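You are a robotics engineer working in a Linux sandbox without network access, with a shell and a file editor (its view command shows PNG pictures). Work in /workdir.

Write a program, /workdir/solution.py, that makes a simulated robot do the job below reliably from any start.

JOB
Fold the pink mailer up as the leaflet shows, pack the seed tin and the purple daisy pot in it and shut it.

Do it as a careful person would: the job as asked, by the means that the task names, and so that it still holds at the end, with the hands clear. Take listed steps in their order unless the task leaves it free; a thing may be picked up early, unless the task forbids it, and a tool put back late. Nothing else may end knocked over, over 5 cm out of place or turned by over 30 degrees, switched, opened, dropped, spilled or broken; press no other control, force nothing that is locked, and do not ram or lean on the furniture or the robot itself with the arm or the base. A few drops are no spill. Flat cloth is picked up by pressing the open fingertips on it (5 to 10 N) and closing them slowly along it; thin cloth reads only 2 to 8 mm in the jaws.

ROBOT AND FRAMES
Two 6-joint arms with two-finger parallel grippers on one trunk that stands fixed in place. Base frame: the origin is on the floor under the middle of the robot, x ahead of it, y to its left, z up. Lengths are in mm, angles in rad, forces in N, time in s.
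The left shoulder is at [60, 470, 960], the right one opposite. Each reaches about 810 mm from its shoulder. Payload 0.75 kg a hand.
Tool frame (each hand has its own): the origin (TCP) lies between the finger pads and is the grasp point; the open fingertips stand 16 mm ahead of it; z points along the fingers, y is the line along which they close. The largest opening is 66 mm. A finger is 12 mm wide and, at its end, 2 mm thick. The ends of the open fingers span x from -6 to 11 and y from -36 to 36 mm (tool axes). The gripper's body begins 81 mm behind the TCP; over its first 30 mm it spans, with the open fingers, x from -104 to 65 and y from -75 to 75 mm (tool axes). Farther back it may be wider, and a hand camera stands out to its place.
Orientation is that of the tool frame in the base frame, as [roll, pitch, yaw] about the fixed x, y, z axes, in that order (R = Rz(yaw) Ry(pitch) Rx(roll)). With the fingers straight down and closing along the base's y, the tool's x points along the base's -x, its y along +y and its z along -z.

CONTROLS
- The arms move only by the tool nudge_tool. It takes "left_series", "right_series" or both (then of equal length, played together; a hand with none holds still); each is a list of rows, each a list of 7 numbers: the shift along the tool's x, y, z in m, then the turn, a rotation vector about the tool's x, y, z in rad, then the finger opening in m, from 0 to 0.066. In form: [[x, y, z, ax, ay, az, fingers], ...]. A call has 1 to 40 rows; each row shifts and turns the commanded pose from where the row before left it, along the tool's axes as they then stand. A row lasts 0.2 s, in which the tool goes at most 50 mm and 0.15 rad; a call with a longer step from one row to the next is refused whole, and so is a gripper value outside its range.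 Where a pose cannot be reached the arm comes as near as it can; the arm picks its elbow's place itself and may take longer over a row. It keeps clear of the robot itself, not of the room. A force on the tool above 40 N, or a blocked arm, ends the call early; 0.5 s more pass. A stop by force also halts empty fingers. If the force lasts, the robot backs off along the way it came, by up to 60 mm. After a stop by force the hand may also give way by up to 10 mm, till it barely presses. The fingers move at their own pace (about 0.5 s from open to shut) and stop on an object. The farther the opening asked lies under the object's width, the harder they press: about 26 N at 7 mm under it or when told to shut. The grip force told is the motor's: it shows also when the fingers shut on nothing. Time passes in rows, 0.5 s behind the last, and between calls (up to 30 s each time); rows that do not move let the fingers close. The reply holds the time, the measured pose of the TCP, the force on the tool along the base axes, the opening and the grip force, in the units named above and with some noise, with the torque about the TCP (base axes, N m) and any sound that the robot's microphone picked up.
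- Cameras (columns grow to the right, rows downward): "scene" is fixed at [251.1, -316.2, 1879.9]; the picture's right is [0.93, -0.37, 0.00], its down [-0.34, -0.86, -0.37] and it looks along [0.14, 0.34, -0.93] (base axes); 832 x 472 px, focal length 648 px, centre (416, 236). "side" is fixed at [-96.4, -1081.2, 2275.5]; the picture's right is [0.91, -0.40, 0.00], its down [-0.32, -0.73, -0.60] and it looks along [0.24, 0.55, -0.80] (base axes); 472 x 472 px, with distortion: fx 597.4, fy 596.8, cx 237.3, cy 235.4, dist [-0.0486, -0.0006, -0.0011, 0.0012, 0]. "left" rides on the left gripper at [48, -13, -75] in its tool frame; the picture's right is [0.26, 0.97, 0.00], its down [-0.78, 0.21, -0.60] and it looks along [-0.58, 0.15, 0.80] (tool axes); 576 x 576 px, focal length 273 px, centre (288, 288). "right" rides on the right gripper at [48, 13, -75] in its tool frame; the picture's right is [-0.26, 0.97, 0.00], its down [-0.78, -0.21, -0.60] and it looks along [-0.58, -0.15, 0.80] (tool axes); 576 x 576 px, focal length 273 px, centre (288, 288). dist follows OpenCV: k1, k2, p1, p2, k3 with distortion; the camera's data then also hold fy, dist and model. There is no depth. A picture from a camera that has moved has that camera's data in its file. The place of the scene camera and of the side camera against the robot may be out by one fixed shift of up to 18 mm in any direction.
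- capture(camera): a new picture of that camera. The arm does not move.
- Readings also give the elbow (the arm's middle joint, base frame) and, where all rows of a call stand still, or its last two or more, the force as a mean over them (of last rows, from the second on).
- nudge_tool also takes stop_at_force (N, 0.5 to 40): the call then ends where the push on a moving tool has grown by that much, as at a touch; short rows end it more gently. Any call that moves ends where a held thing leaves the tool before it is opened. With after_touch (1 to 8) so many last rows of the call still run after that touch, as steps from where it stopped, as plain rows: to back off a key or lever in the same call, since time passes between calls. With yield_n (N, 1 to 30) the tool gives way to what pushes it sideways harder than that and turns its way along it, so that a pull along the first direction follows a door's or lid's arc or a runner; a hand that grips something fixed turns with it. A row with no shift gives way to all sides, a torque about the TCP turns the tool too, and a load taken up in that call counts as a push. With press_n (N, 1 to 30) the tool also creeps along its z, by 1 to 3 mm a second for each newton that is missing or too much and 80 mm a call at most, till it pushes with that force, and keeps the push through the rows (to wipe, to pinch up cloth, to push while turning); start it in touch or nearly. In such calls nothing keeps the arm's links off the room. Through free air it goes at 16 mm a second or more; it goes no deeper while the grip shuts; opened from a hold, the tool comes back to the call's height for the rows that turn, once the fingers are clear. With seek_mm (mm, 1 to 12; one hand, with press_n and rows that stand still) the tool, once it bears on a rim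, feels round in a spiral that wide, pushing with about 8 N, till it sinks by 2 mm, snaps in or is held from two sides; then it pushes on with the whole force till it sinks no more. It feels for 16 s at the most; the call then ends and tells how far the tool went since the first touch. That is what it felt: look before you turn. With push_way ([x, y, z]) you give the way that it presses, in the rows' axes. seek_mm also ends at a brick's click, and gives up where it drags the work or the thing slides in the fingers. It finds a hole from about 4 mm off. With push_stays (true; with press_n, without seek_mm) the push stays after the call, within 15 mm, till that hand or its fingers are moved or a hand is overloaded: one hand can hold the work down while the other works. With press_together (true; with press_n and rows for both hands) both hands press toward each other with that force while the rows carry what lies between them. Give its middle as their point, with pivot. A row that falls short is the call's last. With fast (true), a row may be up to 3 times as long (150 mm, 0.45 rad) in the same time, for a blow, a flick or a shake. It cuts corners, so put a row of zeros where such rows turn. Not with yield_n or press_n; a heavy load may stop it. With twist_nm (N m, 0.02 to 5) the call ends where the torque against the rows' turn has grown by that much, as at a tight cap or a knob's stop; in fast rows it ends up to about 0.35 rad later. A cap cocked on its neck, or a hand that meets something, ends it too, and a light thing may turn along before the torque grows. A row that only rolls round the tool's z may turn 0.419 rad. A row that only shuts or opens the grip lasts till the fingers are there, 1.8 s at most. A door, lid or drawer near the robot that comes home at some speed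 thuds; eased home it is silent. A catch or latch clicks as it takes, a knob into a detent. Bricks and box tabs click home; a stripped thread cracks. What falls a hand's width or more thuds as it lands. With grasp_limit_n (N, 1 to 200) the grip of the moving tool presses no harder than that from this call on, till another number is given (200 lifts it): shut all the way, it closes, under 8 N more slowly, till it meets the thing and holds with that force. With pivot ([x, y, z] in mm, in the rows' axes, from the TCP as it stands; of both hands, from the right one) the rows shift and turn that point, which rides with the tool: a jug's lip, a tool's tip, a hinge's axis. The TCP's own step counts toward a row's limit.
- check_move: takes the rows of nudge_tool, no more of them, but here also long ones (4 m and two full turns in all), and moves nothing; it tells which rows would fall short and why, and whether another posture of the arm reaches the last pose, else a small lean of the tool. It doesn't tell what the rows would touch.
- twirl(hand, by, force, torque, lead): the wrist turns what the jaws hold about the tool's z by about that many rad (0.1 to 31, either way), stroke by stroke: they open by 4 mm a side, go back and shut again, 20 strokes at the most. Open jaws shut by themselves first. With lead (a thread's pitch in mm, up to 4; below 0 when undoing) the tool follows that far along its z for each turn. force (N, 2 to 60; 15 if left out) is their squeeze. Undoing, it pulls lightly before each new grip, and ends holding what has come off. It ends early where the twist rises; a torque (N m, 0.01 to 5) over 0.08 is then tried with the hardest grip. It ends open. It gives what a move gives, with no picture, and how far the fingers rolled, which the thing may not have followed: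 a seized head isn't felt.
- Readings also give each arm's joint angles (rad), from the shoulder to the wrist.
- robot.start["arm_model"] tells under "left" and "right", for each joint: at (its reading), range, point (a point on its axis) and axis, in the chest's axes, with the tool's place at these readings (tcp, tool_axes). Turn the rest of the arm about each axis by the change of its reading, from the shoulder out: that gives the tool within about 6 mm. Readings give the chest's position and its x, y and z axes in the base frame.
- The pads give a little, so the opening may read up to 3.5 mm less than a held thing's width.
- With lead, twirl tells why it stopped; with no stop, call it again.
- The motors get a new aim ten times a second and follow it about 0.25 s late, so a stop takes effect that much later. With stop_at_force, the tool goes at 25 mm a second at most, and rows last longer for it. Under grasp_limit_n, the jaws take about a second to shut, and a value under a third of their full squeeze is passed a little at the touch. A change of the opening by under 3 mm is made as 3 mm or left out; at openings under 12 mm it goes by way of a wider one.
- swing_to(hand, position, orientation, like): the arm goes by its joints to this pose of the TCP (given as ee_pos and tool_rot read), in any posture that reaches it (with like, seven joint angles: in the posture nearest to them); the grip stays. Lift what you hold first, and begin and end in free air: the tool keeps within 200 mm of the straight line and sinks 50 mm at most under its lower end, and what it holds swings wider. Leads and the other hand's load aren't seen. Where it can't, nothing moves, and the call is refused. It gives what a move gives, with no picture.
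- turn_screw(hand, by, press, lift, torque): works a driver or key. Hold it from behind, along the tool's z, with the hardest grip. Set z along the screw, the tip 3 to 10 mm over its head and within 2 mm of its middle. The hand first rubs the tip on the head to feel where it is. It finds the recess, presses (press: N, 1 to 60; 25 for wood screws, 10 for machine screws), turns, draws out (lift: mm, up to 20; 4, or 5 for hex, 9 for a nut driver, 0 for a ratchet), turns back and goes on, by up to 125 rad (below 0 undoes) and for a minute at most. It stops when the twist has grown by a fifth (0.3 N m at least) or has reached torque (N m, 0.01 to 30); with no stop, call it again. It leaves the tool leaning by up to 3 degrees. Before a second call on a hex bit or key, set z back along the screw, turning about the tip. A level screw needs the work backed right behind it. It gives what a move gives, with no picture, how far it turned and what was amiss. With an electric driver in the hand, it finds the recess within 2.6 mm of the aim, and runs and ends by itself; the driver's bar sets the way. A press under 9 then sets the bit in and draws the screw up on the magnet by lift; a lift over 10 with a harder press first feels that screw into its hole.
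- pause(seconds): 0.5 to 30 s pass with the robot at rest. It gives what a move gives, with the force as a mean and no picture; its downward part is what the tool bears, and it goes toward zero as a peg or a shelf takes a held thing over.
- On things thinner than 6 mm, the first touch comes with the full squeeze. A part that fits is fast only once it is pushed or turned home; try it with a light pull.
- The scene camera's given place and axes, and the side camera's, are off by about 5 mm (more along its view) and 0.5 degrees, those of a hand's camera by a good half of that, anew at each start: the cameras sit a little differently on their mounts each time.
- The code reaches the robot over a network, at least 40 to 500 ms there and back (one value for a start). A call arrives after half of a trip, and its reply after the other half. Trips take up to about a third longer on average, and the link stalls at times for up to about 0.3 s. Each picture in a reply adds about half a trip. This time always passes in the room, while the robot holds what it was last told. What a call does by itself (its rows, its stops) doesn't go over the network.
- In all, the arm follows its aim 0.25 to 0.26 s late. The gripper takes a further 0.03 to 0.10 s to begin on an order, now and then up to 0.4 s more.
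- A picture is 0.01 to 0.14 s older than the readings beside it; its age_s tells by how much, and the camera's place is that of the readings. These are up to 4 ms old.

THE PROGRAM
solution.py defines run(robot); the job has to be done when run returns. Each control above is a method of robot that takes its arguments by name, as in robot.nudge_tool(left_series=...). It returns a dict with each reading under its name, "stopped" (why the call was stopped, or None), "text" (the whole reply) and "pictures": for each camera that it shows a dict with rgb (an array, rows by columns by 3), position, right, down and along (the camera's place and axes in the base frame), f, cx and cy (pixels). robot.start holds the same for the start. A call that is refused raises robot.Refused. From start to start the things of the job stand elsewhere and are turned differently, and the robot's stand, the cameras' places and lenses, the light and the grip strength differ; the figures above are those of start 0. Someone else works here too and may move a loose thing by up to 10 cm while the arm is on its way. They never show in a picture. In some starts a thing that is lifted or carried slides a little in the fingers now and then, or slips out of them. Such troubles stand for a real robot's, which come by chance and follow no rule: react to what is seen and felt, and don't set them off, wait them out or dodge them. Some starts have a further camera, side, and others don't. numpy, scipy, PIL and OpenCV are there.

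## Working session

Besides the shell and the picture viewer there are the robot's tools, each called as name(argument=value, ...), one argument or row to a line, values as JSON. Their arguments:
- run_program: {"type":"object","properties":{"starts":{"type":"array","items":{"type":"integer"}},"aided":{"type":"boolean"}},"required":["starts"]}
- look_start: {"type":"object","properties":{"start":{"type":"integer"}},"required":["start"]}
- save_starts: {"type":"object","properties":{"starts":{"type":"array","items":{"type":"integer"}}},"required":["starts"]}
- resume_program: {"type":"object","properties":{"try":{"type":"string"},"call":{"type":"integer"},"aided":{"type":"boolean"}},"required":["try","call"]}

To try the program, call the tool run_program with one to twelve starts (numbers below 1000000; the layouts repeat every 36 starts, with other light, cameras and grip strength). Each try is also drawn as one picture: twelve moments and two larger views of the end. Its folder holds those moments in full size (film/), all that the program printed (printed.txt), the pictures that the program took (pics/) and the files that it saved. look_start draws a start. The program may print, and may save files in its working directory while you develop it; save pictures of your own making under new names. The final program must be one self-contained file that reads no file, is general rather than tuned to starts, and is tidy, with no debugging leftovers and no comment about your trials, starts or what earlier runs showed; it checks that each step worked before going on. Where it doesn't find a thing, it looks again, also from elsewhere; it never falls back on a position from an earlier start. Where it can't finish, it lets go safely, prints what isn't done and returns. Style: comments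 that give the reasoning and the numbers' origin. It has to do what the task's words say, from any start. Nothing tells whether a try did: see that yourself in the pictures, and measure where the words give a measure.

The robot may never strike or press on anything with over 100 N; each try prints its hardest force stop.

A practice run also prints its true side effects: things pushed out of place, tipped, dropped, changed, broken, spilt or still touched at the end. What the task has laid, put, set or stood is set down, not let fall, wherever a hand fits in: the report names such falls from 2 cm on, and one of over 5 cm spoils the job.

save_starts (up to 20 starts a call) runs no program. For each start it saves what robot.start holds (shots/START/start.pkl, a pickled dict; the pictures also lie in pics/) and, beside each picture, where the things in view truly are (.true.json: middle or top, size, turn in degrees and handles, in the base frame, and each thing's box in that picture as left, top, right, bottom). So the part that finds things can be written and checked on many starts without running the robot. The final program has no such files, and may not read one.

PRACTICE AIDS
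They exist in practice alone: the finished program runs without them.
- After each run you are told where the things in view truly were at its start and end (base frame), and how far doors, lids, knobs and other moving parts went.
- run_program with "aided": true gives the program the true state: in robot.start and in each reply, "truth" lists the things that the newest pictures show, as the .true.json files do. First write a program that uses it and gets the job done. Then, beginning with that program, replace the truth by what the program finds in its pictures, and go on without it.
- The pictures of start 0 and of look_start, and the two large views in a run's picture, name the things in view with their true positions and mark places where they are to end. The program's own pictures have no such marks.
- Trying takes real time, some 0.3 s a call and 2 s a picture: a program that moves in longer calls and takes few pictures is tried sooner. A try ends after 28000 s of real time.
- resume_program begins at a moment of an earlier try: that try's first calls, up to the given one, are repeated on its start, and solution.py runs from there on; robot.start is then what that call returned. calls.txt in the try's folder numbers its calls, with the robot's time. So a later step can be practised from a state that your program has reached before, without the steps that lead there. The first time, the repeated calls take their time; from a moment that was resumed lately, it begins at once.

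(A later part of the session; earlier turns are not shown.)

```bash
cd /workdir; cat src/3_arm.py
```

```text
# ---------------------------------------------------------------- moving the arms

# Points of the hand in tool axes. The fingertips end 16 mm ahead of the TCP and
# their middle is 2.5 mm off its x.
TIP = vec(2.5, 0, 15.5)
OPEN = 66.0
# Joint stiffness in N m/rad, from how far the command must lead to give a push.
STIFFNESS = vec(68, 330, 290, 30, 70, 20)
# The hand as balls (x, y, z, radius) in tool axes: fingers, rail, body and both cameras.
HAND_BALLS = np.array([(2, y, z, r) for s in (-1, 1) for y, z, r in ((34 * s, 10, 7), (40 * s, -12, 15), (44 * s, -45, 26), (56 * s, -82, 26))]
                      + [(2, 0, 10, 7), (2, 0, -15, 18), (0, 0, -50, 30), (0, 0, -110, 48), (0, 0, -180, 48),
                         (42, 0, -82, 26), (-62, 0, -108, 32), (-103, 0, -108, 32)], float)
PLATFORM = (175.0, 840.0)       # the robot's own platform lies behind this x and below this z
LEAFLET = 590.0                 # the leaflet stands beyond this x and leans away


def arm_balls(hand, q):
    """Hand and forearm as balls in the base frame."""
    p, R, points, _ = chain(hand, q)
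    return np.vstack([np.c_[HAND_BALLS[:, :3] @ R.T + p, HAND_BALLS[:, 3]],
                      np.c_[np.linspace(points[3], points[2], 6), np.full(6, 45)]])


class Trouble(Exception):
    """A step did not go as it should."""


def pad_tip(y, width=OPEN):
    """The inner edge of the fingertip on the tool's +y (1) or -y (-1) side."""
    return TIP + vec(0, y * width / 2, 0)


class Goal:
    """Where a point of the hand is to be. What is left out stays as it was."""

    def __init__(self, point=None, axes=None, tip=None, width=None, push=None):
        self.point, self.axes, self.tip, self.width, self.push = point, axes, tip, width, push


def joint_lag(hand, q):
    """Middle and half width (rad) of the band by which each joint trails its command:
    gravity droops the shoulder and elbow, and friction grows with their load."""
    p, R, points, axes = chain(hand, q)
    weights = (((points[1] + points[2]) / 2, 7.8, 1), ((points[2] + points[3]) / 2, 6.9, 2),
               (points[3] + 90 * R[:, 2], 9.8, 5))
    load = np.zeros(6)
    for place, newtons, last in weights:
        arms = place - points[:last + 1]
        load[:last + 1] += newtons / 1000 * (arms[:, 0] * axes[:last + 1, 1] - arms[:, 1] * axes[:last + 1, 0])
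    middle = -load * vec(0, 2.7, 2.0, 9, 9, 0)
    half = vec(2.4, 2.0, 2.0, 3.5, 4.0, 3.0) + abs(load) * vec(0, 1.7, 1.7, 0, 0, 0)
    return middle / 1000, half / 1000


class Arm:
    """One arm: what it reads, what it was told, and where it is meant to be."""

    def __init__(self, hand, reading):
        self.hand = hand
        self.offset = np.zeros(6)       # true joint angles less their readings
        self.trim = np.zeros((2, 6))    # lag beyond the model, going down and going up
        self.tip = TIP
        self.sure = False               # whether the commanded pose is known exactly
        self.read(reading)
        self.width = float(np.clip(self.opening, 0, OPEN))
        self.start_from(self.measured)

    def read(self, reading):
        h = self.hand
        p = np.array(reading[h + '_ee_pos'], float)
        R = Rotation.from_euler('xyz', reading[h + '_tool_rot']).as_matrix()
        q = np.delete(np.array(reading[h + '_joint angles'], float), 2)
        for _ in range(2):              # the pose reading is steadier than the joint readings
            at, axes_now, points, axes = chain(h, q)
            J = np.hstack([np.cross(axes, at - points) / 200, axes])
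            q = q + np.linalg.solve(J @ J.T + 1e-3 * np.eye(6), J @ np.r_[(p - at) / 200, turn_of(R @ axes_now.T)])
        self.measured, self.q = (p, R), q
        self.opening = reading[h + '_width']
        self.force = np.array(reading[h + '_contact_force'], float)

    def start_from(self, commanded):
        self.commanded = commanded
        self.q_told = nearest_posture(self.hand, *commanded, self.q)
        self.aim = self.q + self.offset
        self.way = np.zeros(6)
        self.push = np.zeros(3)

    def recalibrate(self, offset):
        self.aim, self.offset = self.aim + offset - self.offset, offset

    def pose(self):
        return forward(self.hand, self.q + self.offset)

    def command_for(self, q, width, push):
        """The pose to command so that the true joints come to q, pushing with this force."""
        self.way = np.clip(self.way + (q - self.aim) / 0.0007, -1, 1)
        middle, half = joint_lag(self.hand, q)
        p, R, points, axes = chain(self.hand, q)
        torque = np.cross(axes, p + R @ self.tip - points) @ push / 1000
        up = (self.way + 1) / 2
        self.q_told = (q - self.offset + middle + half * self.way + torque / STIFFNESS
                       + up * self.trim[1] + (1 - up) * self.trim[0])
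        if not in_range(self.q_told):
            raise Trouble(f'the {self.hand} arm cannot take that pose {q}')
        self.aim, self.width, self.push = q, width, push
        return (*forward(self.hand, self.q_told), width)

    def learn(self, q_before):
        """After a move through free air, a joint that moved shows its real lag."""
        middle, half = joint_lag(self.hand, self.q)
        for j in range(6):
            if abs(self.way[j]) == 1 and (self.q[j] - q_before[j]) * self.way[j] > 0.001:
                side = int(self.way[j] > 0)
                extra = self.q_told[j] - self.q[j] - middle[j] - half[j] * self.way[j]
                self.trim[side, j] += 0.6 * (np.clip(extra, -0.012, 0.012) - self.trim[side, j])


class Arms:
    """Moves both hands in the mailer's frame: origin under the middle of its floor,
    u toward the lid, v to the left, z up from the table."""

    def __init__(self, robot):
        self.robot = robot
        self.arm = {h: Arm(h, robot.start) for h in SIDE}
        self.axes, self.origin = np.eye(3), vec(0, 0, TABLE)
        self.text = ''
        self.obstacles = lambda: np.zeros((0, 4))

    def take(self, reply):
        for arm in self.arm.values():
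            arm.read(reply)
        self.text = reply['text']
        return reply

    def reframe(self, origin, axes):
        self.origin, self.axes = origin, axes

    def to_base(self, p, R):
        return self.origin + self.axes @ p, self.axes @ R

    def from_base(self, p, R):
        return self.axes.T @ (p - self.origin), self.axes.T @ R

    def pose(self, hand):
        return self.from_base(*self.arm[hand].pose())

    def aim(self, hand):
        return self.from_base(*forward(hand, self.arm[hand].aim))

    def tip(self, hand):
        p, R = self.pose(hand)
        return p + R @ self.arm[hand].tip

    def aimed_tip(self, hand):
        p, R = self.aim(hand)
        return p + R @ self.arm[hand].tip

    def miss(self, hand):
        """How far the working point of the hand is from where it is meant to be."""
        return self.tip(hand) - self.aimed_tip(hand)

    def gap(self, hand, tip, axes):
        """How far the hand would be from all obstacles with its fingertips at this pose."""
        p, R = self.to_base(tip - axes @ TIP, axes)
        things, X = self.obstacles(), HAND_BALLS[:, :3] @ R.T + p
        gaps = np.c_[cdist(X, things[:, :3]) - things[:, 3], np.maximum(X[:, 0] - PLATFORM[0], X[:, 2] - PLATFORM[1])]
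        return (gaps - HAND_BALLS[:, 3:]).min()

    def clearance(self, hand):
        p, R = self.pose(hand)
        return min(self.gap(hand, p + R @ TIP, R), (p + R @ TIP)[2] - 20)

    def resync(self, hand):
        """Rows are steps from the commanded pose, which a stop resets to a pose that is only
        roughly known. Commanding the present pose outright makes it known again."""
        arm = self.arm[hand]
        if not arm.sure:
            p, R = arm.commanded
            try:
                self.take(self.robot.swing_to(hand=hand, position=p.tolist(), like=np.insert(arm.q, 2, 0).tolist(),
                                              orientation=Rotation.from_matrix(R).as_euler('xyz').tolist()))
                arm.sure = True
            except self.robot.Refused:
                pass

    def stations(self, hand, goals):
        """TCP, axes, opening and push at the start and at each goal."""
        arm = self.arm[hand]
        out = [(*self.aim(hand), arm.width, self.axes.T @ arm.push)]
        for g in goals:
            p, R, width, push = out[-1]
            point = p + R @ (arm.tip if g.tip is None else g.tip) if g.point is None else vec(*g.point)
            arm.tip = arm.tip if g.tip is None else g.tip
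            R = R if g.axes is None else g.axes
            out.append((point - R @ arm.tip, R, width if g.width is None else g.width,
                        push if g.push is None else vec(*g.push)))
        return out

    def move(self, goals, step=25.0, free=False, rest=0, **options):
        """Straight lines through the goals of one or both hands, `step` mm a row."""
        goals = {h: g if isinstance(g, list) else [g] for h, g in goals.items()}
        count = max(map(len, goals.values()))
        ways = {h: self.stations(h, g + [Goal()] * (count - len(g))) for h, g in goals.items()}
        tracks = {h: [] for h in ways}
        for i in range(count):
            n = 1
            for way in ways.values():
                (p0, R0, _, f0), (p1, R1, _, f1) = way[i:i + 2]
                n = max(n, np.linalg.norm(p1 - p0) / step, np.linalg.norm(turn_of(R0.T @ R1)) / 0.1,
                        np.linalg.norm(f1 - f0) / 5)
            n = int(np.ceil(n - 1e-6))
            for h, way in ways.items():
                (p0, R0, w0, f0), (p1, R1, w1, f1) = way[i:i + 2]
                for t in np.arange(1, n + 1) / n:
                    near = tracks[h][-1][0] if tracks[h] else self.arm[h].aim
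                    q = nearest_posture(h, *self.to_base(p0 + t * (p1 - p0), R0 @ turn(t * turn_of(R0.T @ R1))), near)
                    if q is None or not in_range(q - self.arm[h].offset, 0.015):
                        raise Trouble(f'the {h} arm cannot reach {p1} {q}')
                    tracks[h].append((q, w0 + t * (w1 - w0), self.axes @ (f0 + t * (f1 - f0))))
        return self.play(tracks, free, rest, **options)

    def posture_for(self, hand, goals):
        """Of the wrist's two postures for the first goal, the one from which all the goals
        are reached clear of the end stops; if both are, the nearer one."""
        arm, tip = self.arm[hand], self.arm[hand].tip
        poses = [self.to_base(p, R) for p, R, _, _ in self.stations(hand, goals)[1:]]
        arm.tip = tip
        options = []
        for first in postures(hand, *poses[0]):
            q, room = first, 0.25
            for pose in poses:
                q = nearest_posture(hand, *pose, q)
                if q is None:
                    raise Trouble(f'the {hand} arm cannot reach {pose[0]}')
                room = min(room, (q - arm.offset - JOINT_RANGE[:, 0]).min(), (JOINT_RANGE[:, 1] - q + arm.offset).min())
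            if room > 0.03:
                options.append((abs(first - arm.aim).sum() - 40 * room, first))
        if not options:
            raise Trouble(f'the {hand} arm cannot reach {poses[0][0]}')
        return min(options, key=lambda o: o[0])[1]

    def route(self, hand, end):
        """A clear way to these joint angles. The wrist goes in straight lines while its own
        joints turn evenly, which passes their straight posture without a whirl. Where the
        direct way is blocked, the wrist first draws back and comes in from a like place."""
        arm, s = self.arm[hand], SIDE[hand]
        other, things = arm_balls(OTHER[hand], self.arm[OTHER[hand]].aim), self.obstacles()

        def gaps(q):
            balls = arm_balls(hand, q)
            X, radius = balls[:, :3], balls[:, 3]
            return vec((X[:, 2] - TABLE - radius).min(),
                       (np.maximum(X[:, 0] - PLATFORM[0], X[:, 2] - PLATFORM[1]) - radius).min(),
                       (LEAFLET + 0.2 * (X[:, 2] - TABLE) - X[:, 0] - radius).min(),
                       *[(cdist(X, o[:, :3]) - o[:, 3] - radius[:, None]).min() for o in (other, things)])

        wanted = np.minimum(vec(20, 10, 10, 25, 20), np.minimum(gaps(arm.aim), gaps(end)) - 2)

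        def leg(a, b):
            count = int(max(np.linalg.norm(b[:3] - a[:3]) / 25, abs(b[3:] - a[3:]).max() / 0.13)) + 1
            track = []
            for k in range(1, count + 1):
                at = a + (b - a) * k / count
                q = reach_to(hand, at[:3])
                if q is None or not in_range(np.r_[q, at[3:]] - arm.offset, 0.02) or (gaps(np.r_[q, at[3:]]) < wanted).any():
                    return None
                track.append(np.r_[q, at[3:]])
            return track

        first, last = (np.r_[chain(hand, q)[2][3], q[3:]] for q in (arm.aim, end))
        detours = [vec(x, s * y, z, 0, 0, 0) for x, y, z in (
            (0, 0, 0), (0, 0, 60), (0, 70, 30), (-60, 0, 60), (0, 0, 130), (-40, 90, 100), (-110, 30, 120),
            (0, 170, 60), (-40, 30, 220), (-90, 200, 180))]
        outs = [(first + d, leg(first, first + d)) for d in detours]
        ins = [(last + d, leg(last + d, last)) for d in detours]
        pairs = [(a, b) for a in outs for b in ins if a[1] and b[1]]
        for (a, out), (b, back) in sorted(pairs, key=lambda p: len(p[0][1]) + len(p[1][1]) + np.linalg.norm((p[0][0] - p[1][0])[:3]) / 25):
            across = leg(a, b)
            if across:
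                return out + across + back
        raise Trouble(f'no clear way for the {hand} arm')

    def travel(self, hand, goal, then=()):
        """Through free air to a goal, arriving in a posture that suits the goals after it."""
        track = self.route(hand, self.posture_for(hand, [goal, *then]))
        width = self.stations(hand, [goal])[1][2]
        return self.play({hand: [(q, width, np.zeros(3)) for q in track]}, True)

    def play(self, tracks, free=False, rest=0, **options):
        """Sends the tracks as rows. A call also ends where a panel slips from between the
        jaws, which is harmless here: both arms then go on from where they stand."""
        before = {h: self.arm[h].q for h in tracks}
        todo = [{h: self.arm[h].command_for(*s) for h, s in zip(tracks, stations)} for stations in zip(*tracks.values())]
        todo += todo[-1:] * rest
        slips = 0
        while todo:
            series, done = self.rows_for(todo)
            reply = self.take(self.robot.nudge_tool(**series, **options))
            if not reply['stopped'] and 'approached as far' not in reply['text']:
                todo = todo[done[-1] + 1:]
            elif 'left the tool' in (reply['stopped'] or '') and slips < 6:
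                slips += 1
                row = re.search(r'row (\d+)', reply['stopped'])
                held = {h: (*arm.commanded, arm.width) for h, arm in self.arm.items()}
                todo = [{**held, **stage} for stage in todo[done[int(row[1]) - 1 if row else -1]:]]
                for h, arm in self.arm.items():
                    arm.commanded, arm.sure = todo[0][h][:2], False
                    self.resync(h)
                    if not arm.sure:
                        arm.commanded = arm.measured
            else:
                for arm in self.arm.values():
                    arm.start_from(arm.measured)
                    arm.sure = False
                raise Trouble('a move ended early: ' + (reply['stopped'] or reply['text']))
        for h in tracks:
            arm = self.arm[h]
            if abs(arm.aim[3] - arm.offset[3] - arm.q[3]) > 0.6:
                # Passing its straight posture, the wrist has come out the other way round.
                arm.aim = nearest_posture(h, *forward(h, arm.aim), arm.q + arm.offset)
            elif free and arm.sure:
                arm.learn(before[h])
        return reply

    def rows_for(self, stages):
        """The rows of one call, and the stage that each belongs to. A call has at most 40
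        rows, and none may shift the tool by over 50 mm or turn it by over 0.15 rad."""
        series, done = {h + '_series': [] for h in stages[0]}, []
        for i, stage in enumerate(stages):
            steps = {}
            for h, (p, R, width) in stage.items():
                p0, R0 = self.arm[h].commanded
                steps[h] = (R0.T @ (p - p0) / 1000, turn_of(R0.T @ R), float(width) / 1000)
            n = int(max(max(np.linalg.norm(d) / 0.048, np.linalg.norm(a) / 0.145) for d, a, _ in steps.values())) + 1
            if len(done) + n > 40:
                break
            done += [i] * n
            for h, (d, a, width) in steps.items():
                series[h + '_series'] += [[*(d @ turn(a * k / n) / n).tolist(), *(a / n).tolist(), width] for k in range(n)]
                self.arm[h].commanded = stage[h][:2]
        return series, done

    def settle(self, *hands, within=0.8):
        """Takes out what is left of the lag; only for hands in free air."""
        for _ in range(3):
            off = [h for h in hands if np.linalg.norm(self.miss(h)) > within]
            if not off:
                break
            for h in off:
                arm = self.arm[h]
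                error = arm.aim - arm.q - arm.offset
                arm.way = np.where(abs(error) > 0.0008, np.sign(error), arm.way)
            self.move({h: Goal() for h in off}, free=True)
```

```bash
cd /workdir; cat src/5_job.py
```

```text
# ---------------------------------------------------------------- the job

PAD = vec(2.5, 0, 0)            # between the finger pads
HEEL = vec(6.5, 0, 16)          # the edge of the fingertips that meets the card when the hand leans
# Where the middle of the mailer's floor is brought. Flat, its lid must stay short of the
# leaflet; later, the hands need room between its front wall and the robot's platform.
FLAT_PLACE, WORK_PLACE = vec(315, 30), vec(385, 20)
TIN, POT = 'seed tin', 'purple daisy pot'
# Diameter and height; then the fingertips' height on it, the hand's dip and heading and the
# place in the box. These keep the hand off the walls and the raised lid, and the wings' way free.
THINGS = {TIN: (50, 18, 7, 79, 0, (-5, -19)), POT: (42, 36, 21, 66, 20, (19, 26))}
SIDE_U = 12.0                   # where along a side wall the fingers work


class Unfinished(Exception):
    """A part of the job failed however often it was tried."""


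def viewing(hand, point, azimuth, dip, roll, distance):
    """The hand placed so that its camera sees this point beside the fingers."""
    sight = pointing(azimuth, dip, roll)
    axes = sight @ turn((0, np.radians(20), 0))
    camera = CAMERA_ON_HAND * (1, SIDE[hand], 1)
    return Goal(point - distance * sight[:, 2] + axes @ (TIP - camera), axes, TIP, OPEN)


def wing_grip(hand, back, lid, wing, skew, at, width=None, down=0.0):
    """The jaws across a lid wing, the fingers pointing at its crease and `skew` degrees toward the back wall."""
    Q, t = panel_poses({'back': back, 'lid': lid, hand + ' wing': wing})[hand + ' wing']
    return Goal(Q @ sided(hand, *at, 0) + t, Q @ sided_axes(hand, -90 - skew, 0, -90), PAD, width, -down * UP)


def wall_jaws(hand, dip, lean=0.08):
    """Tool axes for jaws across the side wall, with the big camera housing away from the
    lid, and which finger is then the inner one."""
    fingers, up = sided(hand, lean, -cos(dip), -sin(dip)), sided(hand, 0, -sin(dip), cos(dip))
    axes = axes_of(fingers, up)
    return (axes, 1) if axes[0, 0] > 0 else (axes_of(fingers, -up), -1)


class Job:
    def __init__(self, robot):
        self.arms = Arms(robot)
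        self.eyes = Eyes(robot, self.arms)
        self.angles = self.eyes.angles
        self.arms.obstacles = self.obstacles
        self.move, self.travel, self.settle = self.arms.move, self.arms.travel, self.arms.settle
        self.holding = dict.fromkeys(SIDE)      # what each hand holds, and its way off it
        self.things = {}                        # where the things stand that are not packed yet
        self.done = set()

    # ------------------------------------------------------------ looking and holding

    def obstacles(self):
        shape = Shape(self.eyes.state())
        card = np.vstack([COARSE[name] @ Q.T + t for name, Q, t in zip(NAMES, shape.turns, shape.shifts)])
        return np.vstack([np.c_[card, np.full(len(card), 6.0)][card[:, 2] > TABLE + 8], [(0, 0, 0, 0)],
                          *[(*place, TABLE + 15, 30) for place in self.things.values()]])

    def on_table(self, place):
        """A place on the table in the mailer's frame."""
        return self.arms.from_base(vec(*place, TABLE), np.eye(3))[0]

    def back_off(self, hand, distance, width=None):
        """Opens the jaws and draws the hand back along its fingers."""
        if width is not None:
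            self.move({hand: Goal(width=width, push=(0, 0, 0))}, rest=2)
        p, R = self.arms.aim(hand)
        self.move({hand: Goal(p - distance * R[:, 2], tip=np.zeros(3), push=(0, 0, 0))})

    def release(self, hand):
        if self.holding[hand]:
            (_, way_off), self.holding[hand] = self.holding[hand], None
            if way_off is None:
                self.back_off(hand, 65, 40)
            else:
                self.move({hand: [Goal(push=(0, 0, 0)), Goal(self.arms.aimed_tip(hand) + way_off)]})

    def stand_by(self, hand, high=False, shift=0):
        """The hand waits beside the mailer, with all of it in its camera's view."""
        self.release(hand)
        point, dip = (vec(20, 0, 120), 20) if high else (vec(0, 0, 30), 35)
        goal = viewing(hand, point + shift, -90 * SIDE[hand] - self.eyes.state()[2], dip, 0, 360)
        if np.linalg.norm(self.arms.aimed_tip(hand) - goal.point) > 20:
            self.travel(hand, goal)
        self.arms.resync(hand)

    def look(self, *unsure, high=False, moved=4):
        """The free hands stand by, and the mailer is measured. `unsure` names the creases that may have changed much."""
        free = [hand for hand in SIDE if not self.holding[hand]]
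        for hand in free:
            self.stand_by(hand, high)
        self.eyes.look(free, unsure, moved)

    def holds(self, hand, what):
        return bool(self.holding[hand]) and self.holding[hand][0] == what

    def press(self, hand, what, point, axes, force, tip=TIP, width=OPEN, above=(0, 0, 30), high=False):
        """Holds the mailer down with the fingertips, and looks where that has left it."""
        if self.holds(hand, what):
            return
        if any(self.holding.values()):
            self.release(OTHER[hand])
            self.release(hand)
            self.look(high=high, moved=8)
        self.travel(hand, Goal(point + above, axes, tip, width), [Goal(point)])
        self.move({hand: Goal(point + 6 * UP)}, free=True)
        self.settle(hand, within=1.5)
        self.holding[hand] = (what, vec(*above))
        self.move({hand: [Goal(point), Goal(push=-force * UP)]}, step=3)
        self.look(high=high)
        if np.linalg.norm((self.arms.tip(hand) - point)[:2]) > 15:
            raise Trouble('the mailer is not where the hand took hold')

    def hold_side(self, hand):
        """On the flat side wall, clear of the ears' swing. It takes more force, as it acts through a crease."""
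        self.press(hand, 'side', sided(hand, -10, 142, 5), sided_axes(hand, -90, 38), 26, HEEL)

    def hold_floor(self, hand, v=25, force=24):
        """Between the standing walls, the hand leaning away from the lid."""
        self.press(hand, 'floor', sided(hand, -8, v, 5), pointing(180, 98), force, above=(-12, 0, 85))

    def hold_ridge(self, hand):
        self.press(hand, 'ridge', sided(hand, -5, 79.5, 69), wall_jaws(hand, 52, 0.1)[0], 16, width=0,
                   above=sided(hand, 0, 10, 32), high=True)

    def hold_front(self, hand):
        """Pinches the front wall, sets it upright and bears down on it."""
        if self.holds(hand, 'front'):
            return
        if any(self.holding.values()):
            self.release(OTHER[hand])
            self.release(hand)
            self.look('front', moved=8)
        now, upright = (on_panel('front', {'front': a}, -99, 36 * SIDE[hand]) for a in (self.angles['front'], 89))
        axes = sided_axes(hand, -90, 68, 180)
        self.travel(hand, Goal(now - 50 * axes[:, 2], axes, PAD, 50), [Goal(upright)])
        self.move({hand: Goal(now)}, free=True)
        self.holding[hand] = ('front', None)
        self.move({hand: Goal(upright, width=8)}, step=3)
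        self.pinch(hand, 'front wall')
        self.move({hand: Goal(push=-16 * UP)})
        self.angles['front'] = 90
        self.look('front', moved=6)

    def pinch(self, hand, what):
        """One layer of card reads about 2 mm in the shut jaws."""
        self.move({hand: Goal(width=0)}, rest=3)
        if not 0.9 < self.arms.arm[hand].opening < 3.5:
            raise Trouble(f'the {what} is not in the jaws')

    def grip(self, hand, what, goal, then, distance=55):
        """Slides the open jaws over a panel along the fingers, and shuts them."""
        self.travel(hand, Goal(goal.point - distance * goal.axes[:, 2], goal.axes, goal.tip, goal.width), [goal, *then])
        self.move({hand: goal}, free=True)
        self.pinch(hand, what)

    def recover(self):
        """Both hands let go and draw back, and everything is measured anew."""
        for hand, arm in self.arms.arm.items():
            try:
                if self.holding[hand]:
                    self.release(hand)
                elif self.arms.clearance(hand) < 15:
                    self.move({hand: Goal(width=min(OPEN, arm.opening + 14), push=(0, 0, 0))}, rest=2, grasp_limit_n=200)
                    self.back_off(hand, 65)
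            except Trouble:
                self.move({hand: Goal(self.arms.aimed_tip(hand) + 40 * UP, push=(0, 0, 0))})
        self.look(*CREASES, moved=100)

    def until(self, what, done, step, *arguments, tries=4):
        """Repeats a step till its result is seen or felt."""
        lost = False
        for _ in range(tries):
            try:
                if lost:
                    self.recover()
                    lost = False
                if not done():
                    step(*arguments)
                if done():
                    return
            except Trouble as trouble:
                print(f'trying again to {what}: {trouble}')
                lost = True
        raise Unfinished(what)

    # ------------------------------------------------------------ getting ready

    def survey(self):
        """Finds the blank, calibrates both arms and the scene camera on it, and maps the table."""
        eyes, arms = self.eyes, self.arms
        for azimuth in (90, 60, 115):
            for hand, s in SIDE.items():
                self.travel(hand, viewing(hand, self.on_table((400, 30 * s)), -azimuth * s, 50, 0, 500))
                arms.resync(hand)
            if eyes.find_blank():
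                break
        else:
            raise Trouble('the mailer is not in sight')
        eyes.sightings.clear()
        for hand, s in SIDE.items():
            away = Goal(arms.aimed_tip(hand), arms.aim(hand)[1], TIP)
            for azimuth, dip, roll in ((90, 48, 0), (50, 62, -90), (15, 70, 180), (75, 45, 180), (100, 55, -90), (70, 62, 0)):
                goal = viewing(hand, vec(50, 0, 0), -azimuth * s - eyes.state()[2], dip, roll * s, 330)
                try:
                    if arms.gap(hand, goal.point, goal.axes) > 25:
                        self.travel(hand, goal)
                        eyes.sight(hand)
                except Trouble:
                    continue
            self.travel(hand, away)
        eyes.finish_survey()
        self.done.add('survey')

    def in_the_way(self, places, margin=0):
        """Whether things at these places would meet the hands or the blank on its way."""
        u, v = np.moveaxis(places - WORK_PLACE, -1, 0)
        blocked = u < np.interp(v, [-310, -235, -120, -50], [125, 166, 166, 213]) - margin
        for state in np.linspace(self.eyes.state(), np.r_[FLAT_PLACE, np.zeros(1 + len(CREASES))], 8):
            rim = RIM[::3] @ yawed(np.radians(state[2])).T + vec(*state[:2], 0)
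            blocked |= cdist(places.reshape(-1, 2), rim[:, :2]).min(1).reshape(blocked.shape) < 42 - margin
        return blocked

    def pick(self, name, then):
        """Takes a thing up with the right hand. `then` gives the goals that follow, for the hand's axes."""
        size, height, low, dip, _, _ = THINGS[name]
        arms, arm = self.arms, self.arms.arm[RIGHT]
        for _ in range(3):
            place, options = self.things.pop(name), []
            for heading in range(-50, 100, 10):
                axes = pointing(heading - self.eyes.state()[2], dip, 180)
                gap = arms.gap(RIGHT, self.on_table(place) + low * UP, axes)
                options.append((abs(heading - 10) / 10 - min(gap, 15), axes))
            self.things[name] = place
            for _, axes in sorted(options, key=lambda option: option[0]):
                point = self.on_table(place) + low * UP
                try:
                    self.travel(RIGHT, Goal(point + (height + 35) * UP, axes, TIP, OPEN), [Goal(point), *then(point, axes)])
                    break
                except Trouble:
                    continue
            else:
                raise Trouble(f'the {name} is out of reach')
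            self.settle(RIGHT)
            self.things[name] = self.eyes.find_thing(name, place, [RIGHT])
            if np.linalg.norm(self.things[name] - place) < 20:
                break
        point = self.on_table(self.things[name]) + low * UP
        self.move({RIGHT: Goal(point + (height - low + 8) * UP)}, free=True)
        self.settle(RIGHT)
        self.move({RIGHT: Goal(point)}, step=8)
        self.move({RIGHT: Goal(width=20)}, rest=5, grasp_limit_n=12)
        self.check_held(name)
        return then(point, axes)

    def check_held(self, name):
        if not -7 < self.arms.arm[RIGHT].opening - THINGS[name][0] < 3:
            raise Trouble(f'the {name} is not in the jaws')

    def set_down(self, name, point, way_off):
        """Lowers the held thing till it stands, and lets go."""
        self.check_held(name)
        self.settle(RIGHT)
        self.move({RIGHT: Goal(point + 7 * UP)}, step=12)
        self.move({RIGHT: Goal(point - 4 * UP)}, step=3)
        self.check_held(name)
        self.move({RIGHT: Goal(width=self.arms.arm[RIGHT].opening + 8)}, rest=3, grasp_limit_n=200)
        self.move({RIGHT: Goal(point + way_off)}, step=12)

    def park(self, name):
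        """Moves a thing to a free spot beyond the right side wall."""
        self.things[name] = self.eyes.find_thing(name, self.things[name], [])
        other = self.things[TIN if name == POT else POT]
        # The pot is taken at a flatter dip, so it can stand farther out than the tin.
        wish, reach = ((555, -260), 618) if name == TIN else ((645, -280), 655)
        room = self.eyes.room(self.things.values())
        beside = np.roll(room, -15, axis=1)         # the hand is wide, and the leaflet stands to the left
        cost = (np.linalg.norm(MAP - wish, axis=2) + 5 * np.maximum(0, 45 - room) + 4 * np.maximum(0, 35 - beside)
                + np.maximum(0, 90 - np.linalg.norm(MAP - other, axis=2)) ** 2 / 3 + 1000 * self.in_the_way(MAP)
                + 3000 * ((np.linalg.norm(MAP - shoulder(RIGHT)[:2], axis=2) > reach) | (room < 28)))
        spot = MAP[np.unravel_index(cost.argmin(), cost.shape)]
        end = self.on_table(spot) + THINGS[name][2] * UP
        lift = (48 if np.linalg.norm(self.things[name] - other) + np.linalg.norm(spot - other) < np.linalg.norm(spot - self.things[name]) + 110 else 18) * UP
        home = pointing(8 - self.eyes.state()[2], THINGS[name][3], 180)
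        way = self.pick(name, lambda point, axes: [Goal(point + lift), Goal(end + lift, home), Goal(end)])
        self.move({RIGHT: way[:-1]}, free=True)
        self.set_down(name, end, 65 * UP)
        self.things[name] = self.eyes.find_thing(name, spot, [RIGHT])

    def off_place(self, place):
        x, y, heading = self.eyes.state()[:3]
        return abs(x - place[0]) > 9 or abs(y - place[1]) > 18 or not -4.5 < heading < 3.5

    def slide(self, place):
        """Drags the mailer to a place and squares it, by two fingertips that press on its floor."""
        if self.angles['back'] < 55:
< truncated lines 300-453 >
...ut = np.cross(inside, axis)
        fingers = -cos(26) * out - sin(26) * np.sign(axis[2]) * axis
        pad = 1 if axes_of(fingers, inside)[2, 0] < 0 else -1
        axes = axes_of(fingers, pad * inside)

        def at(a, force=0, off=2.4):
            onward = cos(a) * inside - sin(a) * out
            point = crease + reach * (cos(a) * out + sin(a) * inside) - off * onward
            width = (point - crease) @ inside + np.interp(a, [110, 135], [10, 2.5]) if a >= 90 else reach + 11
            return Goal(point, axes, pad_tip(pad, width), width, force * onward)

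        now = min(self.angles[flap], 85)
        first = at(now, off=14)
        way = [at(a, force) for a, force in (*zip(np.linspace(now, 90, 4), (0, 1, 1.5, 1.5)), (105, 1.5), (120, 1), (132, 0), (144, 0), (154, 0))]
        self.travel(hand, Goal(first.point - 35 * fingers, axes, first.tip, first.width), way)
        self.move({hand: first}, free=True)
        self.settle(hand)
        self.move({hand: way})
        self.move({hand: Goal(width=0, tip=TIP)}, rest=3)
        caught = 3.2 < self.arms.arm[hand].opening < 12
        self.move({hand: [at(a) for a in (150, 135, 120, 100, 90)] + [at(90, off=25)]})
        self.back_off(hand, 35)
        self.angles[flap] = 96
        if caught:
            self.done.add(flap)

    def fold_ear(self, hand, wall):
        """The shut fingertips sweep the ear inward, close to the floor where the wall gives least."""
        self.hold_floor(OTHER[hand])
        ear, end = f'{hand} {wall} ear', 1 if wall == 'back' else -1

        def at(a, off=4):
            return Goal(on_panel(ear, {**self.angles, ear: a}, 66 * end, 122 * SIDE[hand], -off),
                        sided_axes(hand, -90 - end * np.interp(a, [0, 110], [30, -5]), 40), TIP, 0)

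        now = self.angles[ear]
        if now < 45:
            first, way = at(now, 22), [at(a) for a in (10, 25, 45, 70, 95, 120) if a > now]
            self.travel(hand, Goal(first.point + sided(hand, 0, 25, 15), first.axes, TIP, 0), way)
            self.move({hand: first}, free=True)
            self.settle(hand)
            self.move({hand: way}, step=6)
            self.move({hand: [at(100), at(80), at(60), at(45), at(45, 14)]})
            self.back_off(hand, 40)
            self.angles[ear] = 58
        self.squeeze(hand, ear, 84 * end, 24)
        self.look(ear, wall)

    def lean_lid(self):
        """Bends the lid back a little, out of the way of the hands that fold the side walls,
        and brings the back wall upright again."""
        self.hold_front(RIGHT)

        def at(back, lid, wing, width=None):
            return wing_grip(LEFT, back, lid, wing, 20, (165, 100), width)

        way = [at(90, a, -14) for a in (-8, -16, -24, -38)] + [at(88, -24, -3), at(88, -12, -3)]
        self.grip(LEFT, 'lid wing', at(self.angles['back'], self.angles['lid'], self.angles['left wing'], 45), way)
        self.move({LEFT: way})
        self.back_off(LEFT, 55, 45)
        self.angles.update({'back': 84, 'lid': -11, 'left wing': 0})
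        self.done.add('lean')
        self.look('back', 'lid', 'left wing', high=True)

    def fold_side(self, hand):
        """Stands the outer wall up and rolls the inner wall over the ears, down into its slots."""
        holder, s = OTHER[hand], SIDE[hand]
        self.hold_front(holder)
        chain = [f'{hand} {part}' for part in ('outer', 'top', 'inner')]

        def under(a):
            """The shut fingers under the flap's end, which they raise to this angle."""
            axes, pad = wall_jaws(hand, 38, 0.2)
            slant, depth = max(a, 60), np.interp(a, [60, 88], [34, 50])
            return Goal(sided(hand, SIDE_U, 83.4 + 135.5 * cos(a) - depth * cos(slant) + 3 * sin(slant),
                              1.4 + 135.5 * sin(a) - depth * sin(slant) - 3 * cos(slant)),
                        axes @ yawed(-s * np.radians(np.interp(a, [24, 88], [102, 80]))), pad_tip(pad, 0), 0)

        def on_inner(outer, top, inner, along, dip, off=2.0, width=None, roll=0):
            """One finger on the inner wall; the other, once the jaws open, backs the outer wall."""
            axes, pad = wall_jaws(hand, dip)
            point = on_panel(chain[2], dict(zip(chain, (outer, top, inner))), SIDE_U, (155.1 + along) * s, -off)
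            width = (85.3 - s * point[1]) / sin(dip) if width is None else width
            return Goal(point, axes @ yawed(-s * np.radians(roll)), pad_tip(pad, width), width)

        over = [on_inner(*x) for x in ((91, 15, 8, 13, 44, 4.5, 0, 70), (91, 35, 8, 13, 56, 4.5, 0, 45),
                                       (91, 55, 8, 13, 68, 3.5, 0, 20), (91, 70, 8, 14, 74, 3, 28), (91, 82, 10, 16, 76, 2.4))]
        down = [on_inner(*x) for x in ((91, 80, 30, 21, 82, 2.4), (91, 80, 50, 30, 88), (90, 84, 62, 42, 90), (90, 86, 68, 54, 90))]
        home = [on_inner(90, top, inner, 54, 90, 1.4) for top, inner in ((84, 78), (76, 91), (68, 105), (64, 115))]
        outer, top, inner = (self.angles[name] for name in chain)
        if top + inner > 40:
            way = [on_inner(a, top, inner + 3, 22, 70, 5, 45) for a in np.linspace(outer, 91, 4)] + over[-1:]
            self.travel(hand, on_inner(outer, top, inner, 22, 70, 30, 45), way + down + home)
            self.settle(hand)
            self.move({hand: way}, step=8)
        else:
            way = [under(a) for a in (24, 30, 36, 44, 52, 60, 68, 76, 82, 88)]
            self.travel(hand, Goal(sided(hand, SIDE_U, 240, 35), way[0].axes, way[0].tip, 0), way + over + down + home)
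            self.move({hand: Goal(sided(hand, SIDE_U, 232, 9))}, free=True)
            self.settle(hand)
            # The holding hand tips the mailer about its far edge, which lifts the flap off the table.
            grip, axes = self.arms.aimed_tip(holder), self.arms.aim(holder)[1]
            edge, tipped = sided(holder, 0, 83.4, 0), turn((s * np.radians(10), 0, 0))
            self.move({holder: Goal(edge + tipped @ (grip - edge), tipped @ axes, push=(0, 0, 0))}, step=6)
            self.move({hand: [Goal(sided(hand, SIDE_U, 203, 9)), way[0]]}, step=8)
            self.move({holder: [Goal(grip, axes), Goal(push=-14 * UP)], hand: way[1:3]}, step=6)
            self.angles.update(zip(chain, (27, 10, 9)))
            self.eyes.look([holder], chain, 6)
            self.move({hand: way[3:]})
            self.move({hand: over}, step=6)
        self.move({hand: down}, step=6)
        self.move({hand: home}, step=3)
        # Lightly pinched, the inner wall is drawn down to its slots; a press on the ridge clicks it in.
        self.move({hand: Goal(width=0, tip=TIP)}, rest=5, grasp_limit_n=6)
        layered = 7 < self.arms.arm[hand].opening < 12
        self.move({hand: Goal(self.arms.aimed_tip(hand) - 6 * UP)}, step=2)
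        self.move({hand: Goal(width=24)}, rest=3, grasp_limit_n=200)
        self.back_off(hand, 80)
        self.angles.update(zip(chain, (90, 82, 98)))
        if layered:
            self.move({hand: Goal(sided(hand, 4, 79.5, 85), None, TIP, 5)}, rest=2)
            self.move({hand: [Goal(sided(hand, 4, 79.5, 69)), Goal(push=-14 * UP)]}, step=3, rest=2)
            self.move({hand: [Goal(push=(0, 0, 0)), Goal(sided(hand, 0, 85, 110))]})
            self.angles.update({f'{hand} front ear': 90, f'{hand} back ear': 90})
        self.look(*chain, 'back')

    def side_stands(self, hand):
        return self.angles[hand + ' outer'] > 82 and self.angles[hand + ' top'] + self.angles[hand + ' inner'] > 165

    # ------------------------------------------------------------ packing and shutting

    def pack(self, name):
        """The thing is carried round the lid's wing and in over the side wall."""
        _, _, low, dip, heading, place = THINGS[name]
        if any(self.holding.values()):
            for hand in SIDE:
                self.release(hand)
            self.look(moved=8)
        self.things[name] = self.eyes.find_thing(name, self.things[name], [])
        end, axes = vec(*place, CARD + low), pointing(heading, dip, 180)
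        way = self.pick(name, lambda point, _: [
            Goal(point + 46 * UP), Goal((point[0], min(point[1], -235), 46 + low)), Goal((-30, -225, 46 + low), axes),
            Goal((-30, -190, 80 + low)), Goal((-30, end[1], 80 + low)), Goal(end + (-8, 0, 76)), Goal(end)])
        self.move({RIGHT: way[:-1]}, free=True)
        self.set_down(name, end, vec(-12, 0, 95))
        del self.things[name]
        self.look()

    def bend_tuck(self):
        self.hold_ridge(RIGHT)

        def at(tuck, lid=-6, width=None):
            Q, t = panel_poses({'back': 90, 'lid': lid, 'tuck': tuck})['tuck']
            return Goal(Q @ vec(262, 57, 0) + t, Q @ pointing(-112, 0, -90), PAD, width)

        now = self.angles['tuck']
        way = [at(a) for a in (*np.arange(now, 130, 15), 138, 120, 105, 90, 75)]
        self.grip(LEFT, 'tuck flap', at(now, self.angles['lid'] + self.angles['back'] - 90, 50), way, 45)
        self.move({LEFT: way})
        self.back_off(LEFT, 55, 36)
        self.angles.update({'tuck': 68, 'lid': -7})
        self.look('tuck', 'lid', high=True)

    def fold_wing(self, hand):
        """The lid gives way to a push, so the wing is first rolled round in loose jaws."""
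        self.hold_ridge(OTHER[hand])
        wing = hand + ' wing'

        def at(a, width=None, back=0):
            Q, t = panel_poses({**self.angles, wing: a})[wing]
            fingers = Q @ sided(hand, -sin(14), -cos(14), 0)
            axes = min((axes_of(fingers, k * Q[:, 2]) for k in (1, -1)), key=lambda R: R[2, 0])
            return Goal(Q @ sided(hand, 172, 92, 0) + t - back * fingers, axes, TIP, width)

        now = self.angles[wing]
        if now < 40:
            way = [at(a) for a in (*np.linspace(now, 106, 9), 93, 80, 66, 53)]
            self.travel(hand, at(now, 40, 60), way)
            self.move({hand: at(now, 40)}, free=True)
            self.move({hand: Goal(width=6)}, rest=2)
            self.move({hand: way})
            self.back_off(hand, 55, 30)
            self.angles[wing] = 45
        self.squeeze(hand, wing, 155, 33)
        self.look(wing, 'lid', high=True)

    def shut_lid(self, hand=RIGHT):
        """The open jaws straddle the corner of lid and tuck. They hold the tuck bent in so far
        that it passes inside the front wall, which takes 108 degrees, and carry the lid down."""
        self.hold_ridge(OTHER[hand])
        s = SIDE[hand]

        def straddle(lid, tuck, along, dip, gap=0, force=0):
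            ahead, across = vec(cos(dip), 0, -sin(dip)), vec(sin(dip), 0, cos(dip))
            axes, pad = axes_of(cos(28) * ahead - vec(0, s * sin(28), 0), across), -1
            if axes[1, 0] * s < 0:
                axes, pad = axes @ yawed(np.pi), 1
            angles = {'back': 90, 'lid': lid, 'tuck': tuck}
            point = on_panel('tuck', angles, 223.7 + along, 24 * s, -3)
            top = np.array([on_panel('lid', angles, u, 0, -2.5) for u in range(225, 170, -2)]) - point
            width = min(OPEN, (top[top @ ahead <= max(0, top[0] @ ahead)] @ across).max() + gap)
            return Goal(point, axes, pad_tip(pad, width), width, -force * vec(cos(lid), 0, sin(lid)))

        now, tuck = self.angles['lid'] + self.angles['back'] - 90, self.angles['tuck']
        way = [straddle(*x) for x in ((now, tuck, 30, 80, 14), (now + 2, 100, 30, 80, 14), (now + 4, 126, 30, 80, 10))]
        way += [straddle(lid, np.interp(lid, [57, 72], [132, 118]), np.interp(lid, [10, 57, 72], [28, 22, 16]), np.interp(lid, [10, 72], [80, 64]), 0, 1.5)
                for lid in (10, 22, 34, 46, 57, 65, 72) if lid > now + 4]
        last = way[-1]
        press = [Goal(on_panel('lid', {'back': 90, 'lid': lid}, 203, 24 * s, -3), last.axes, pad_tip(-np.sign(last.tip[1]), 52), 52, -force * UP)
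                 for lid, force in ((72, 1), (80, 2), (86, 3), (90, 4), (90, 10))]
        self.travel(hand, Goal(way[0].point + 30 * UP, way[0].axes, way[0].tip, way[0].width), way + press)
        self.settle(hand)
        self.move({hand: way}, step=8)
        self.move({hand: press}, step=5, rest=2)
        self.move({hand: [Goal(push=(0, 0, 0)), Goal(press[-1].point + 60 * UP)]})
        self.angles.update({'lid': 90, 'tuck': 89})
        self.release(OTHER[hand])
        self.look('lid', 'tuck')

    # ------------------------------------------------------------ all of it

    def plan(self):
        """Each part of the job in the leaflet's order: its name, the test that it is done, and the step that does it."""
        angles, done = self.angles, self.done
        yield 'find the mailer', lambda: 'survey' in done, self.survey
        for name in THINGS:
            yield f'find the {name}', lambda: name in self.things, lambda: self.things.update({name: self.eyes.find_thing(name, None, list(SIDE))})
        for name in sorted(THINGS, key=lambda name: -self.things[name][0]):
            yield f'move the {name} aside', lambda: not self.in_the_way(self.things[name], 7), self.park, name
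        yield 'draw the blank into reach', lambda: not self.off_place(FLAT_PLACE), self.slide, FLAT_PLACE
        yield 'prise up a lid wing', lambda: angles['left wing'] > 24, self.prise_wing
        yield 'raise the back wall', lambda: angles['back'] > 26, self.raise_back
        yield 'slide the mailer out', lambda: not self.off_place(WORK_PLACE), self.slide, WORK_PLACE
        yield 'bend the front wall', lambda: angles['front'] > 16, self.bend_front
        yield 'fold the back wall', lambda: angles['back'] > 74, self.overfold_back
        yield 'square the mailer', lambda: not self.off_place(WORK_PLACE), self.slide, WORK_PLACE
        yield 'fold the front wall', lambda: angles['front'] > 64, self.overfold_front
        for hand in SIDE:
            for wall in ('back', 'front'):
                ear = f'{hand} {wall} ear'
                yield f'fold the {ear}', lambda: ear in done and angles[ear] > 80, self.fold_ear, hand, wall
        yield 'lean the lid back', lambda: 'lean' in done and angles['back'] > 77, self.lean_lid
        for hand in SIDE:
            yield f'fold the {hand} side wall', lambda: self.side_stands(hand), self.fold_side, hand
        for name in THINGS:
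            yield f'pack the {name}', lambda: name not in self.things, self.pack, name
        yield 'bend the tuck flap', lambda: angles['tuck'] > 55, self.bend_tuck
        for hand in SIDE:
            yield f'fold the {hand} lid wing', lambda: angles[hand + ' wing'] > 84, self.fold_wing, hand
        yield 'shut the lid', lambda: angles['lid'] + angles['back'] > 172, self.shut_lid


def run(robot):
    job = Job(robot)
    try:
        for part in job.plan():
            job.until(*part)
    except Unfinished as what:
        print(f'Not done: could not {what}, nor do what comes after it.')
        try:
            job.recover()
        except Trouble as trouble:
            print(f'The hands may not be clear: {trouble}')
    else:
        print('The mailer is folded, packed and shut.')
```

```bash
cd /workdir; sed -n 298,456p src/5_job.py
```

```text
        """Drags the mailer to a place and squares it, by two fingertips that press on its floor."""
        if self.angles['back'] < 55:
            hand, u = LEFT, np.clip(305 - self.arms.origin[0], -5, 45 if self.angles['back'] < 15 else 5)
            self.press(hand, 'floor', vec(u, 0, 5), sided_axes(hand, -90, 75), 20)
        else:
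            hand = RIGHT
            self.hold_floor(hand, 0, 20)
        square, shift = self.arms.axes.T, self.on_table(place)
        end, level = shift + square @ self.arms.aimed_tip(hand), square @ self.arms.aim(hand)[1]
        self.stand_by(OTHER[hand], shift=shift)
        # The soft joints trail under the drag, so what is still missing is added to the aim.
        point, axes = end, level
        for _ in range(4):
            self.move({hand: Goal(point, axes)}, step=6)
            short, twist = (end - self.arms.tip(hand)) * (1, 1, 0), turn_of(level @ self.arms.pose(hand)[1].T)[2]
            if np.linalg.norm(short) < 3 and abs(twist) < 0.015:
                break
            point, axes = point + 0.9 * short, yawed(twist) @ axes
        self.move({hand: Goal(end, level)}, step=6)
        self.release(hand)
        self.arms.reframe(vec(*place, TABLE), np.eye(3))
        self.look(moved=25)

    # ------------------------------------------------------------ front and back wall

    def prise(self, hand, crease, out, length, angle):
        """Lifts a flap off the table. A fingertip slides along the table into its cut edge and
        presses on it toward the crease; the pad's friction then carries the edge up its arc."""
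        depth = min(15, length * sin(max(angle, 0)))
        axes = pointing(np.degrees(np.arctan2(-out[1], -out[0])), 80, -90)

        def edge(a, force):
            along = cos(a) * out + sin(a) * UP
            return Goal(crease + length * along + depth * axes[:, 2], push=-force * along)

        arc = [edge(angle + a, 8 if depth < 8 else 5) for a in (3, 6, 12, 18, 26, 34, 42, 50, 58, 66, 74) if angle + a < 78]
        start = edge(angle, 0).point
        self.travel(hand, Goal(start + 9 * out + 45 * UP, axes, pad_tip(1), OPEN), [Goal(start), *arc])
        self.move({hand: Goal(start + 9 * out + 6 * UP)}, free=True)
        self.settle(hand)
        if start[2] < 2:
            self.move({hand: [Goal(start + 6 * out), Goal(push=-10 * UP)]}, step=3)
            start[2] = self.arms.tip(hand)[2]
            self.move({hand: [Goal(start + 6 * out, push=-6 * UP), Goal(start, push=-11 * out - 6 * UP)]}, step=3)
        else:
            self.move({hand: [Goal(start + 6 * out), edge(angle, 4)]}, step=3)
        self.move({hand: [*arc, Goal(push=(0, 0, 0)), Goal(arc[-1].point + 47 * out - 8 * UP)]})

    def prise_wing(self):
        """The left lid wing, bent up a little, is the handle by which the back wall is raised."""
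        self.press(RIGHT, 'lid', vec(170, -52, 5), pointing(70, 46), 16, HEEL)
        self.prise(LEFT, vec(182, 72, 0), vec(0, 1, 0), 56.5, self.angles['left wing'])
        self.angles['left wing'] = 30
        self.look('left wing')

    def raise_back(self):
        """Lid and back wall go up together. The wing unbends on the way, which keeps the arm in reach."""
        self.press(RIGHT, 'flat floor', vec(-10, -30, 5), pointing(60, 38), 16, HEEL)

        def at(back, wing=None):
            return wing_grip(LEFT, back, np.interp(back, [30, 90], [0, -3]),
                             np.interp(back, [0, 90], [38, 10]) if wing is None else wing, 15, (178, 110))

        first = at(self.angles['back'], max(self.angles['left wing'], 38 - self.angles['back']))
        first.width = 40
        way = [at(a) for a in [*range(int(self.angles['back']) + 5, 98, 4), 90, 80, 70, 60, 50, 42]]
        self.grip(LEFT, 'lid wing', first, way)
        self.move({LEFT: way})
        self.back_off(LEFT, 55, 34)
        self.release(RIGHT)
        self.angles.update({'back': 40, 'left wing': 24})
        self.look('back', 'left wing')

    def bend_front(self):
        """No finger gets under the flat front wall. So it is held down while the rest of the
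        mailer is swung up about its crease, by the lid wing."""
        self.press(RIGHT, 'front wall', vec(-92, -30, 5), pointing(66, 41), 16, HEEL, 22, (-22, -50, 55))
        now, crease = self.angles['back'], vec(-54, 0, CARD / 2)

        def at(a):
            goal, swing = wing_grip(LEFT, np.interp(a, [0, 30], [now, 46]), 0, 15, 25, (182, 110)), turn((0, -np.radians(a), 0))
            return Goal(crease + swing @ (goal.point - crease), swing @ goal.axes, PAD)

        way = [at(a) for a in (*range(7, 64, 7), 54, 44, 34, 24, 16, 8, 0)]
        self.grip(LEFT, 'lid wing', wing_grip(LEFT, now, self.angles['lid'], self.angles['left wing'], 25, (182, 110), 44), way)
        self.move({LEFT: way[:-4]})
        self.release(RIGHT)
        self.move({LEFT: way[-4:]})
        self.back_off(LEFT, 55, 34)
        self.angles['front'] = 27
        self.look('front', 'back', 'left wing', moved=15)

    def overfold_back(self):
        """A crease springs back to about six tenths of how far it was bent, so the wall has to go
        to some 145 degrees to stay upright. The left hand takes it as far as the platform
        lets it; then a finger of the right hand presses it on down."""
        self.hold_side(RIGHT)

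        def at(back, down=0):
            return wing_grip(LEFT, back, np.interp(back, [44, 90, 160], [0, -7, -10]),
                             np.interp(back, [44, 90, 130], [25, 10, -3]), 32, (185, 110), down=down)

        def finger(back, down=0, off=4):
            return Goal(on_panel('back', {'back': back}, 104, -55, -off), pointing(125, 45, -60), TIP, 0, -down * UP)

        now = self.angles['back']
        first = wing_grip(LEFT, now, self.angles['lid'], self.angles['left wing'], 32, (185, 110), 44)
        way = [at(a, np.interp(a, [44, 70, 128], [0, 4, 6])) for a in np.linspace(now, 130, 18)[1:]]
        self.grip(LEFT, 'lid wing', first, [*way, at(150)])
        self.move({LEFT: way})
        self.angles.update({'back': 128, 'lid': -4, 'left wing': -3})
        self.release(RIGHT)
        self.travel(RIGHT, finger(128, off=35), [finger(128), finger(165)])
        self.move({RIGHT: finger(128, 3)}, step=6)
        self.move({LEFT: [at(136, 5), at(143, 3), at(150, 2)], RIGHT: [finger(138, 6), finger(146, 8), finger(154, 10)]}, step=6)
        self.back_off(LEFT, 55, 30)
        self.move({RIGHT: finger(162, 13)}, step=6, rest=2)
        self.move({RIGHT: [finger(a, (a - 100) / 10) for a in range(160, 99, -10)] + [finger(88), Goal(finger(88).point + (22, -25, 15))]})
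        self.angles.update({'back': 83, 'lid': 0, 'left wing': 8})
        self.look('back', 'lid', 'left wing', moved=20)

    def overfold_front(self):
        """A finger under the raised edge stands the wall up and presses it on over the floor.
        It works near the holding hand, so that the push does not turn the mailer."""
        self.hold_side(RIGHT)
        now = self.angles['front']
        depth = min(15, 64.2 * sin(now) - 2)

        def at(a, force=0, off=1.4):
            width, axes = np.interp(a, [90, 120, 150], [66, 30, 3]), pointing(0, np.interp(a, [90, 150], [80, 68]), -90)
            if a < 80:
                point = on_panel('front', {'front': a}, -118.2, -62, -off) + depth * axes[:, 2]
            else:
                point = on_panel('front', {'front': a}, -118.2 + depth, -62, -off)
            return Goal(point, axes, pad_tip(1, width), width, force * (vec(cos(a), 0, -sin(a)) if a < 90 else -UP))

        first = at(now, 2)
        self.travel(LEFT, Goal(first.point + (-12, 0, 50), first.axes, first.tip, OPEN), [first, at(150)])
        self.move({LEFT: Goal(first.point + (-12, 0, 0))}, free=True)
        self.settle(LEFT)
        self.move({LEFT: [first] + [at(a, 4) for a in np.arange(now + 4, 61, 7)]}, step=5)
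        self.move({LEFT: [at(a, force) for a, force in ((70, 3), (79, 2)) if a > now] + [at(a, (a - 90) / 9) for a in range(90, 141, 10)]})
        self.move({LEFT: at(156, 12)}, step=5, rest=2)
        self.move({LEFT: [at(a, (a - 90) / 9) for a in range(140, 89, -10)] + [at(79, 0, 8), Goal((-80, -62, 95))]})
        self.angles['front'] = 74
        self.look('front')

    # ------------------------------------------------------------ ears and side walls

    def squeeze(self, hand, flap, along, reach):
        """Folds a flap that is already well bent flat onto its panel, so that it stays at a right
        angle. One finger swings it round while the other waits behind the panel; then the jaws
        shut on both layers. Returns whether they did: two layers read 4 to 7 mm."""
        Q, t = panel_poses({**self.angles, flap: 0})[flap]
        crease, inside, axis = Q @ vec(along, PANELS[flap][1][1], 0) + t, Q[:, 2], Q @ vec(*PANELS[flap][2], 0)
        out = np.cross(inside, axis)
        fingers = -cos(26) * out - sin(26) * np.sign(axis[2]) * axis
        pad = 1 if axes_of(fingers, inside)[2, 0] < 0 else -1
        axes = axes_of(fingers, pad * inside)
```

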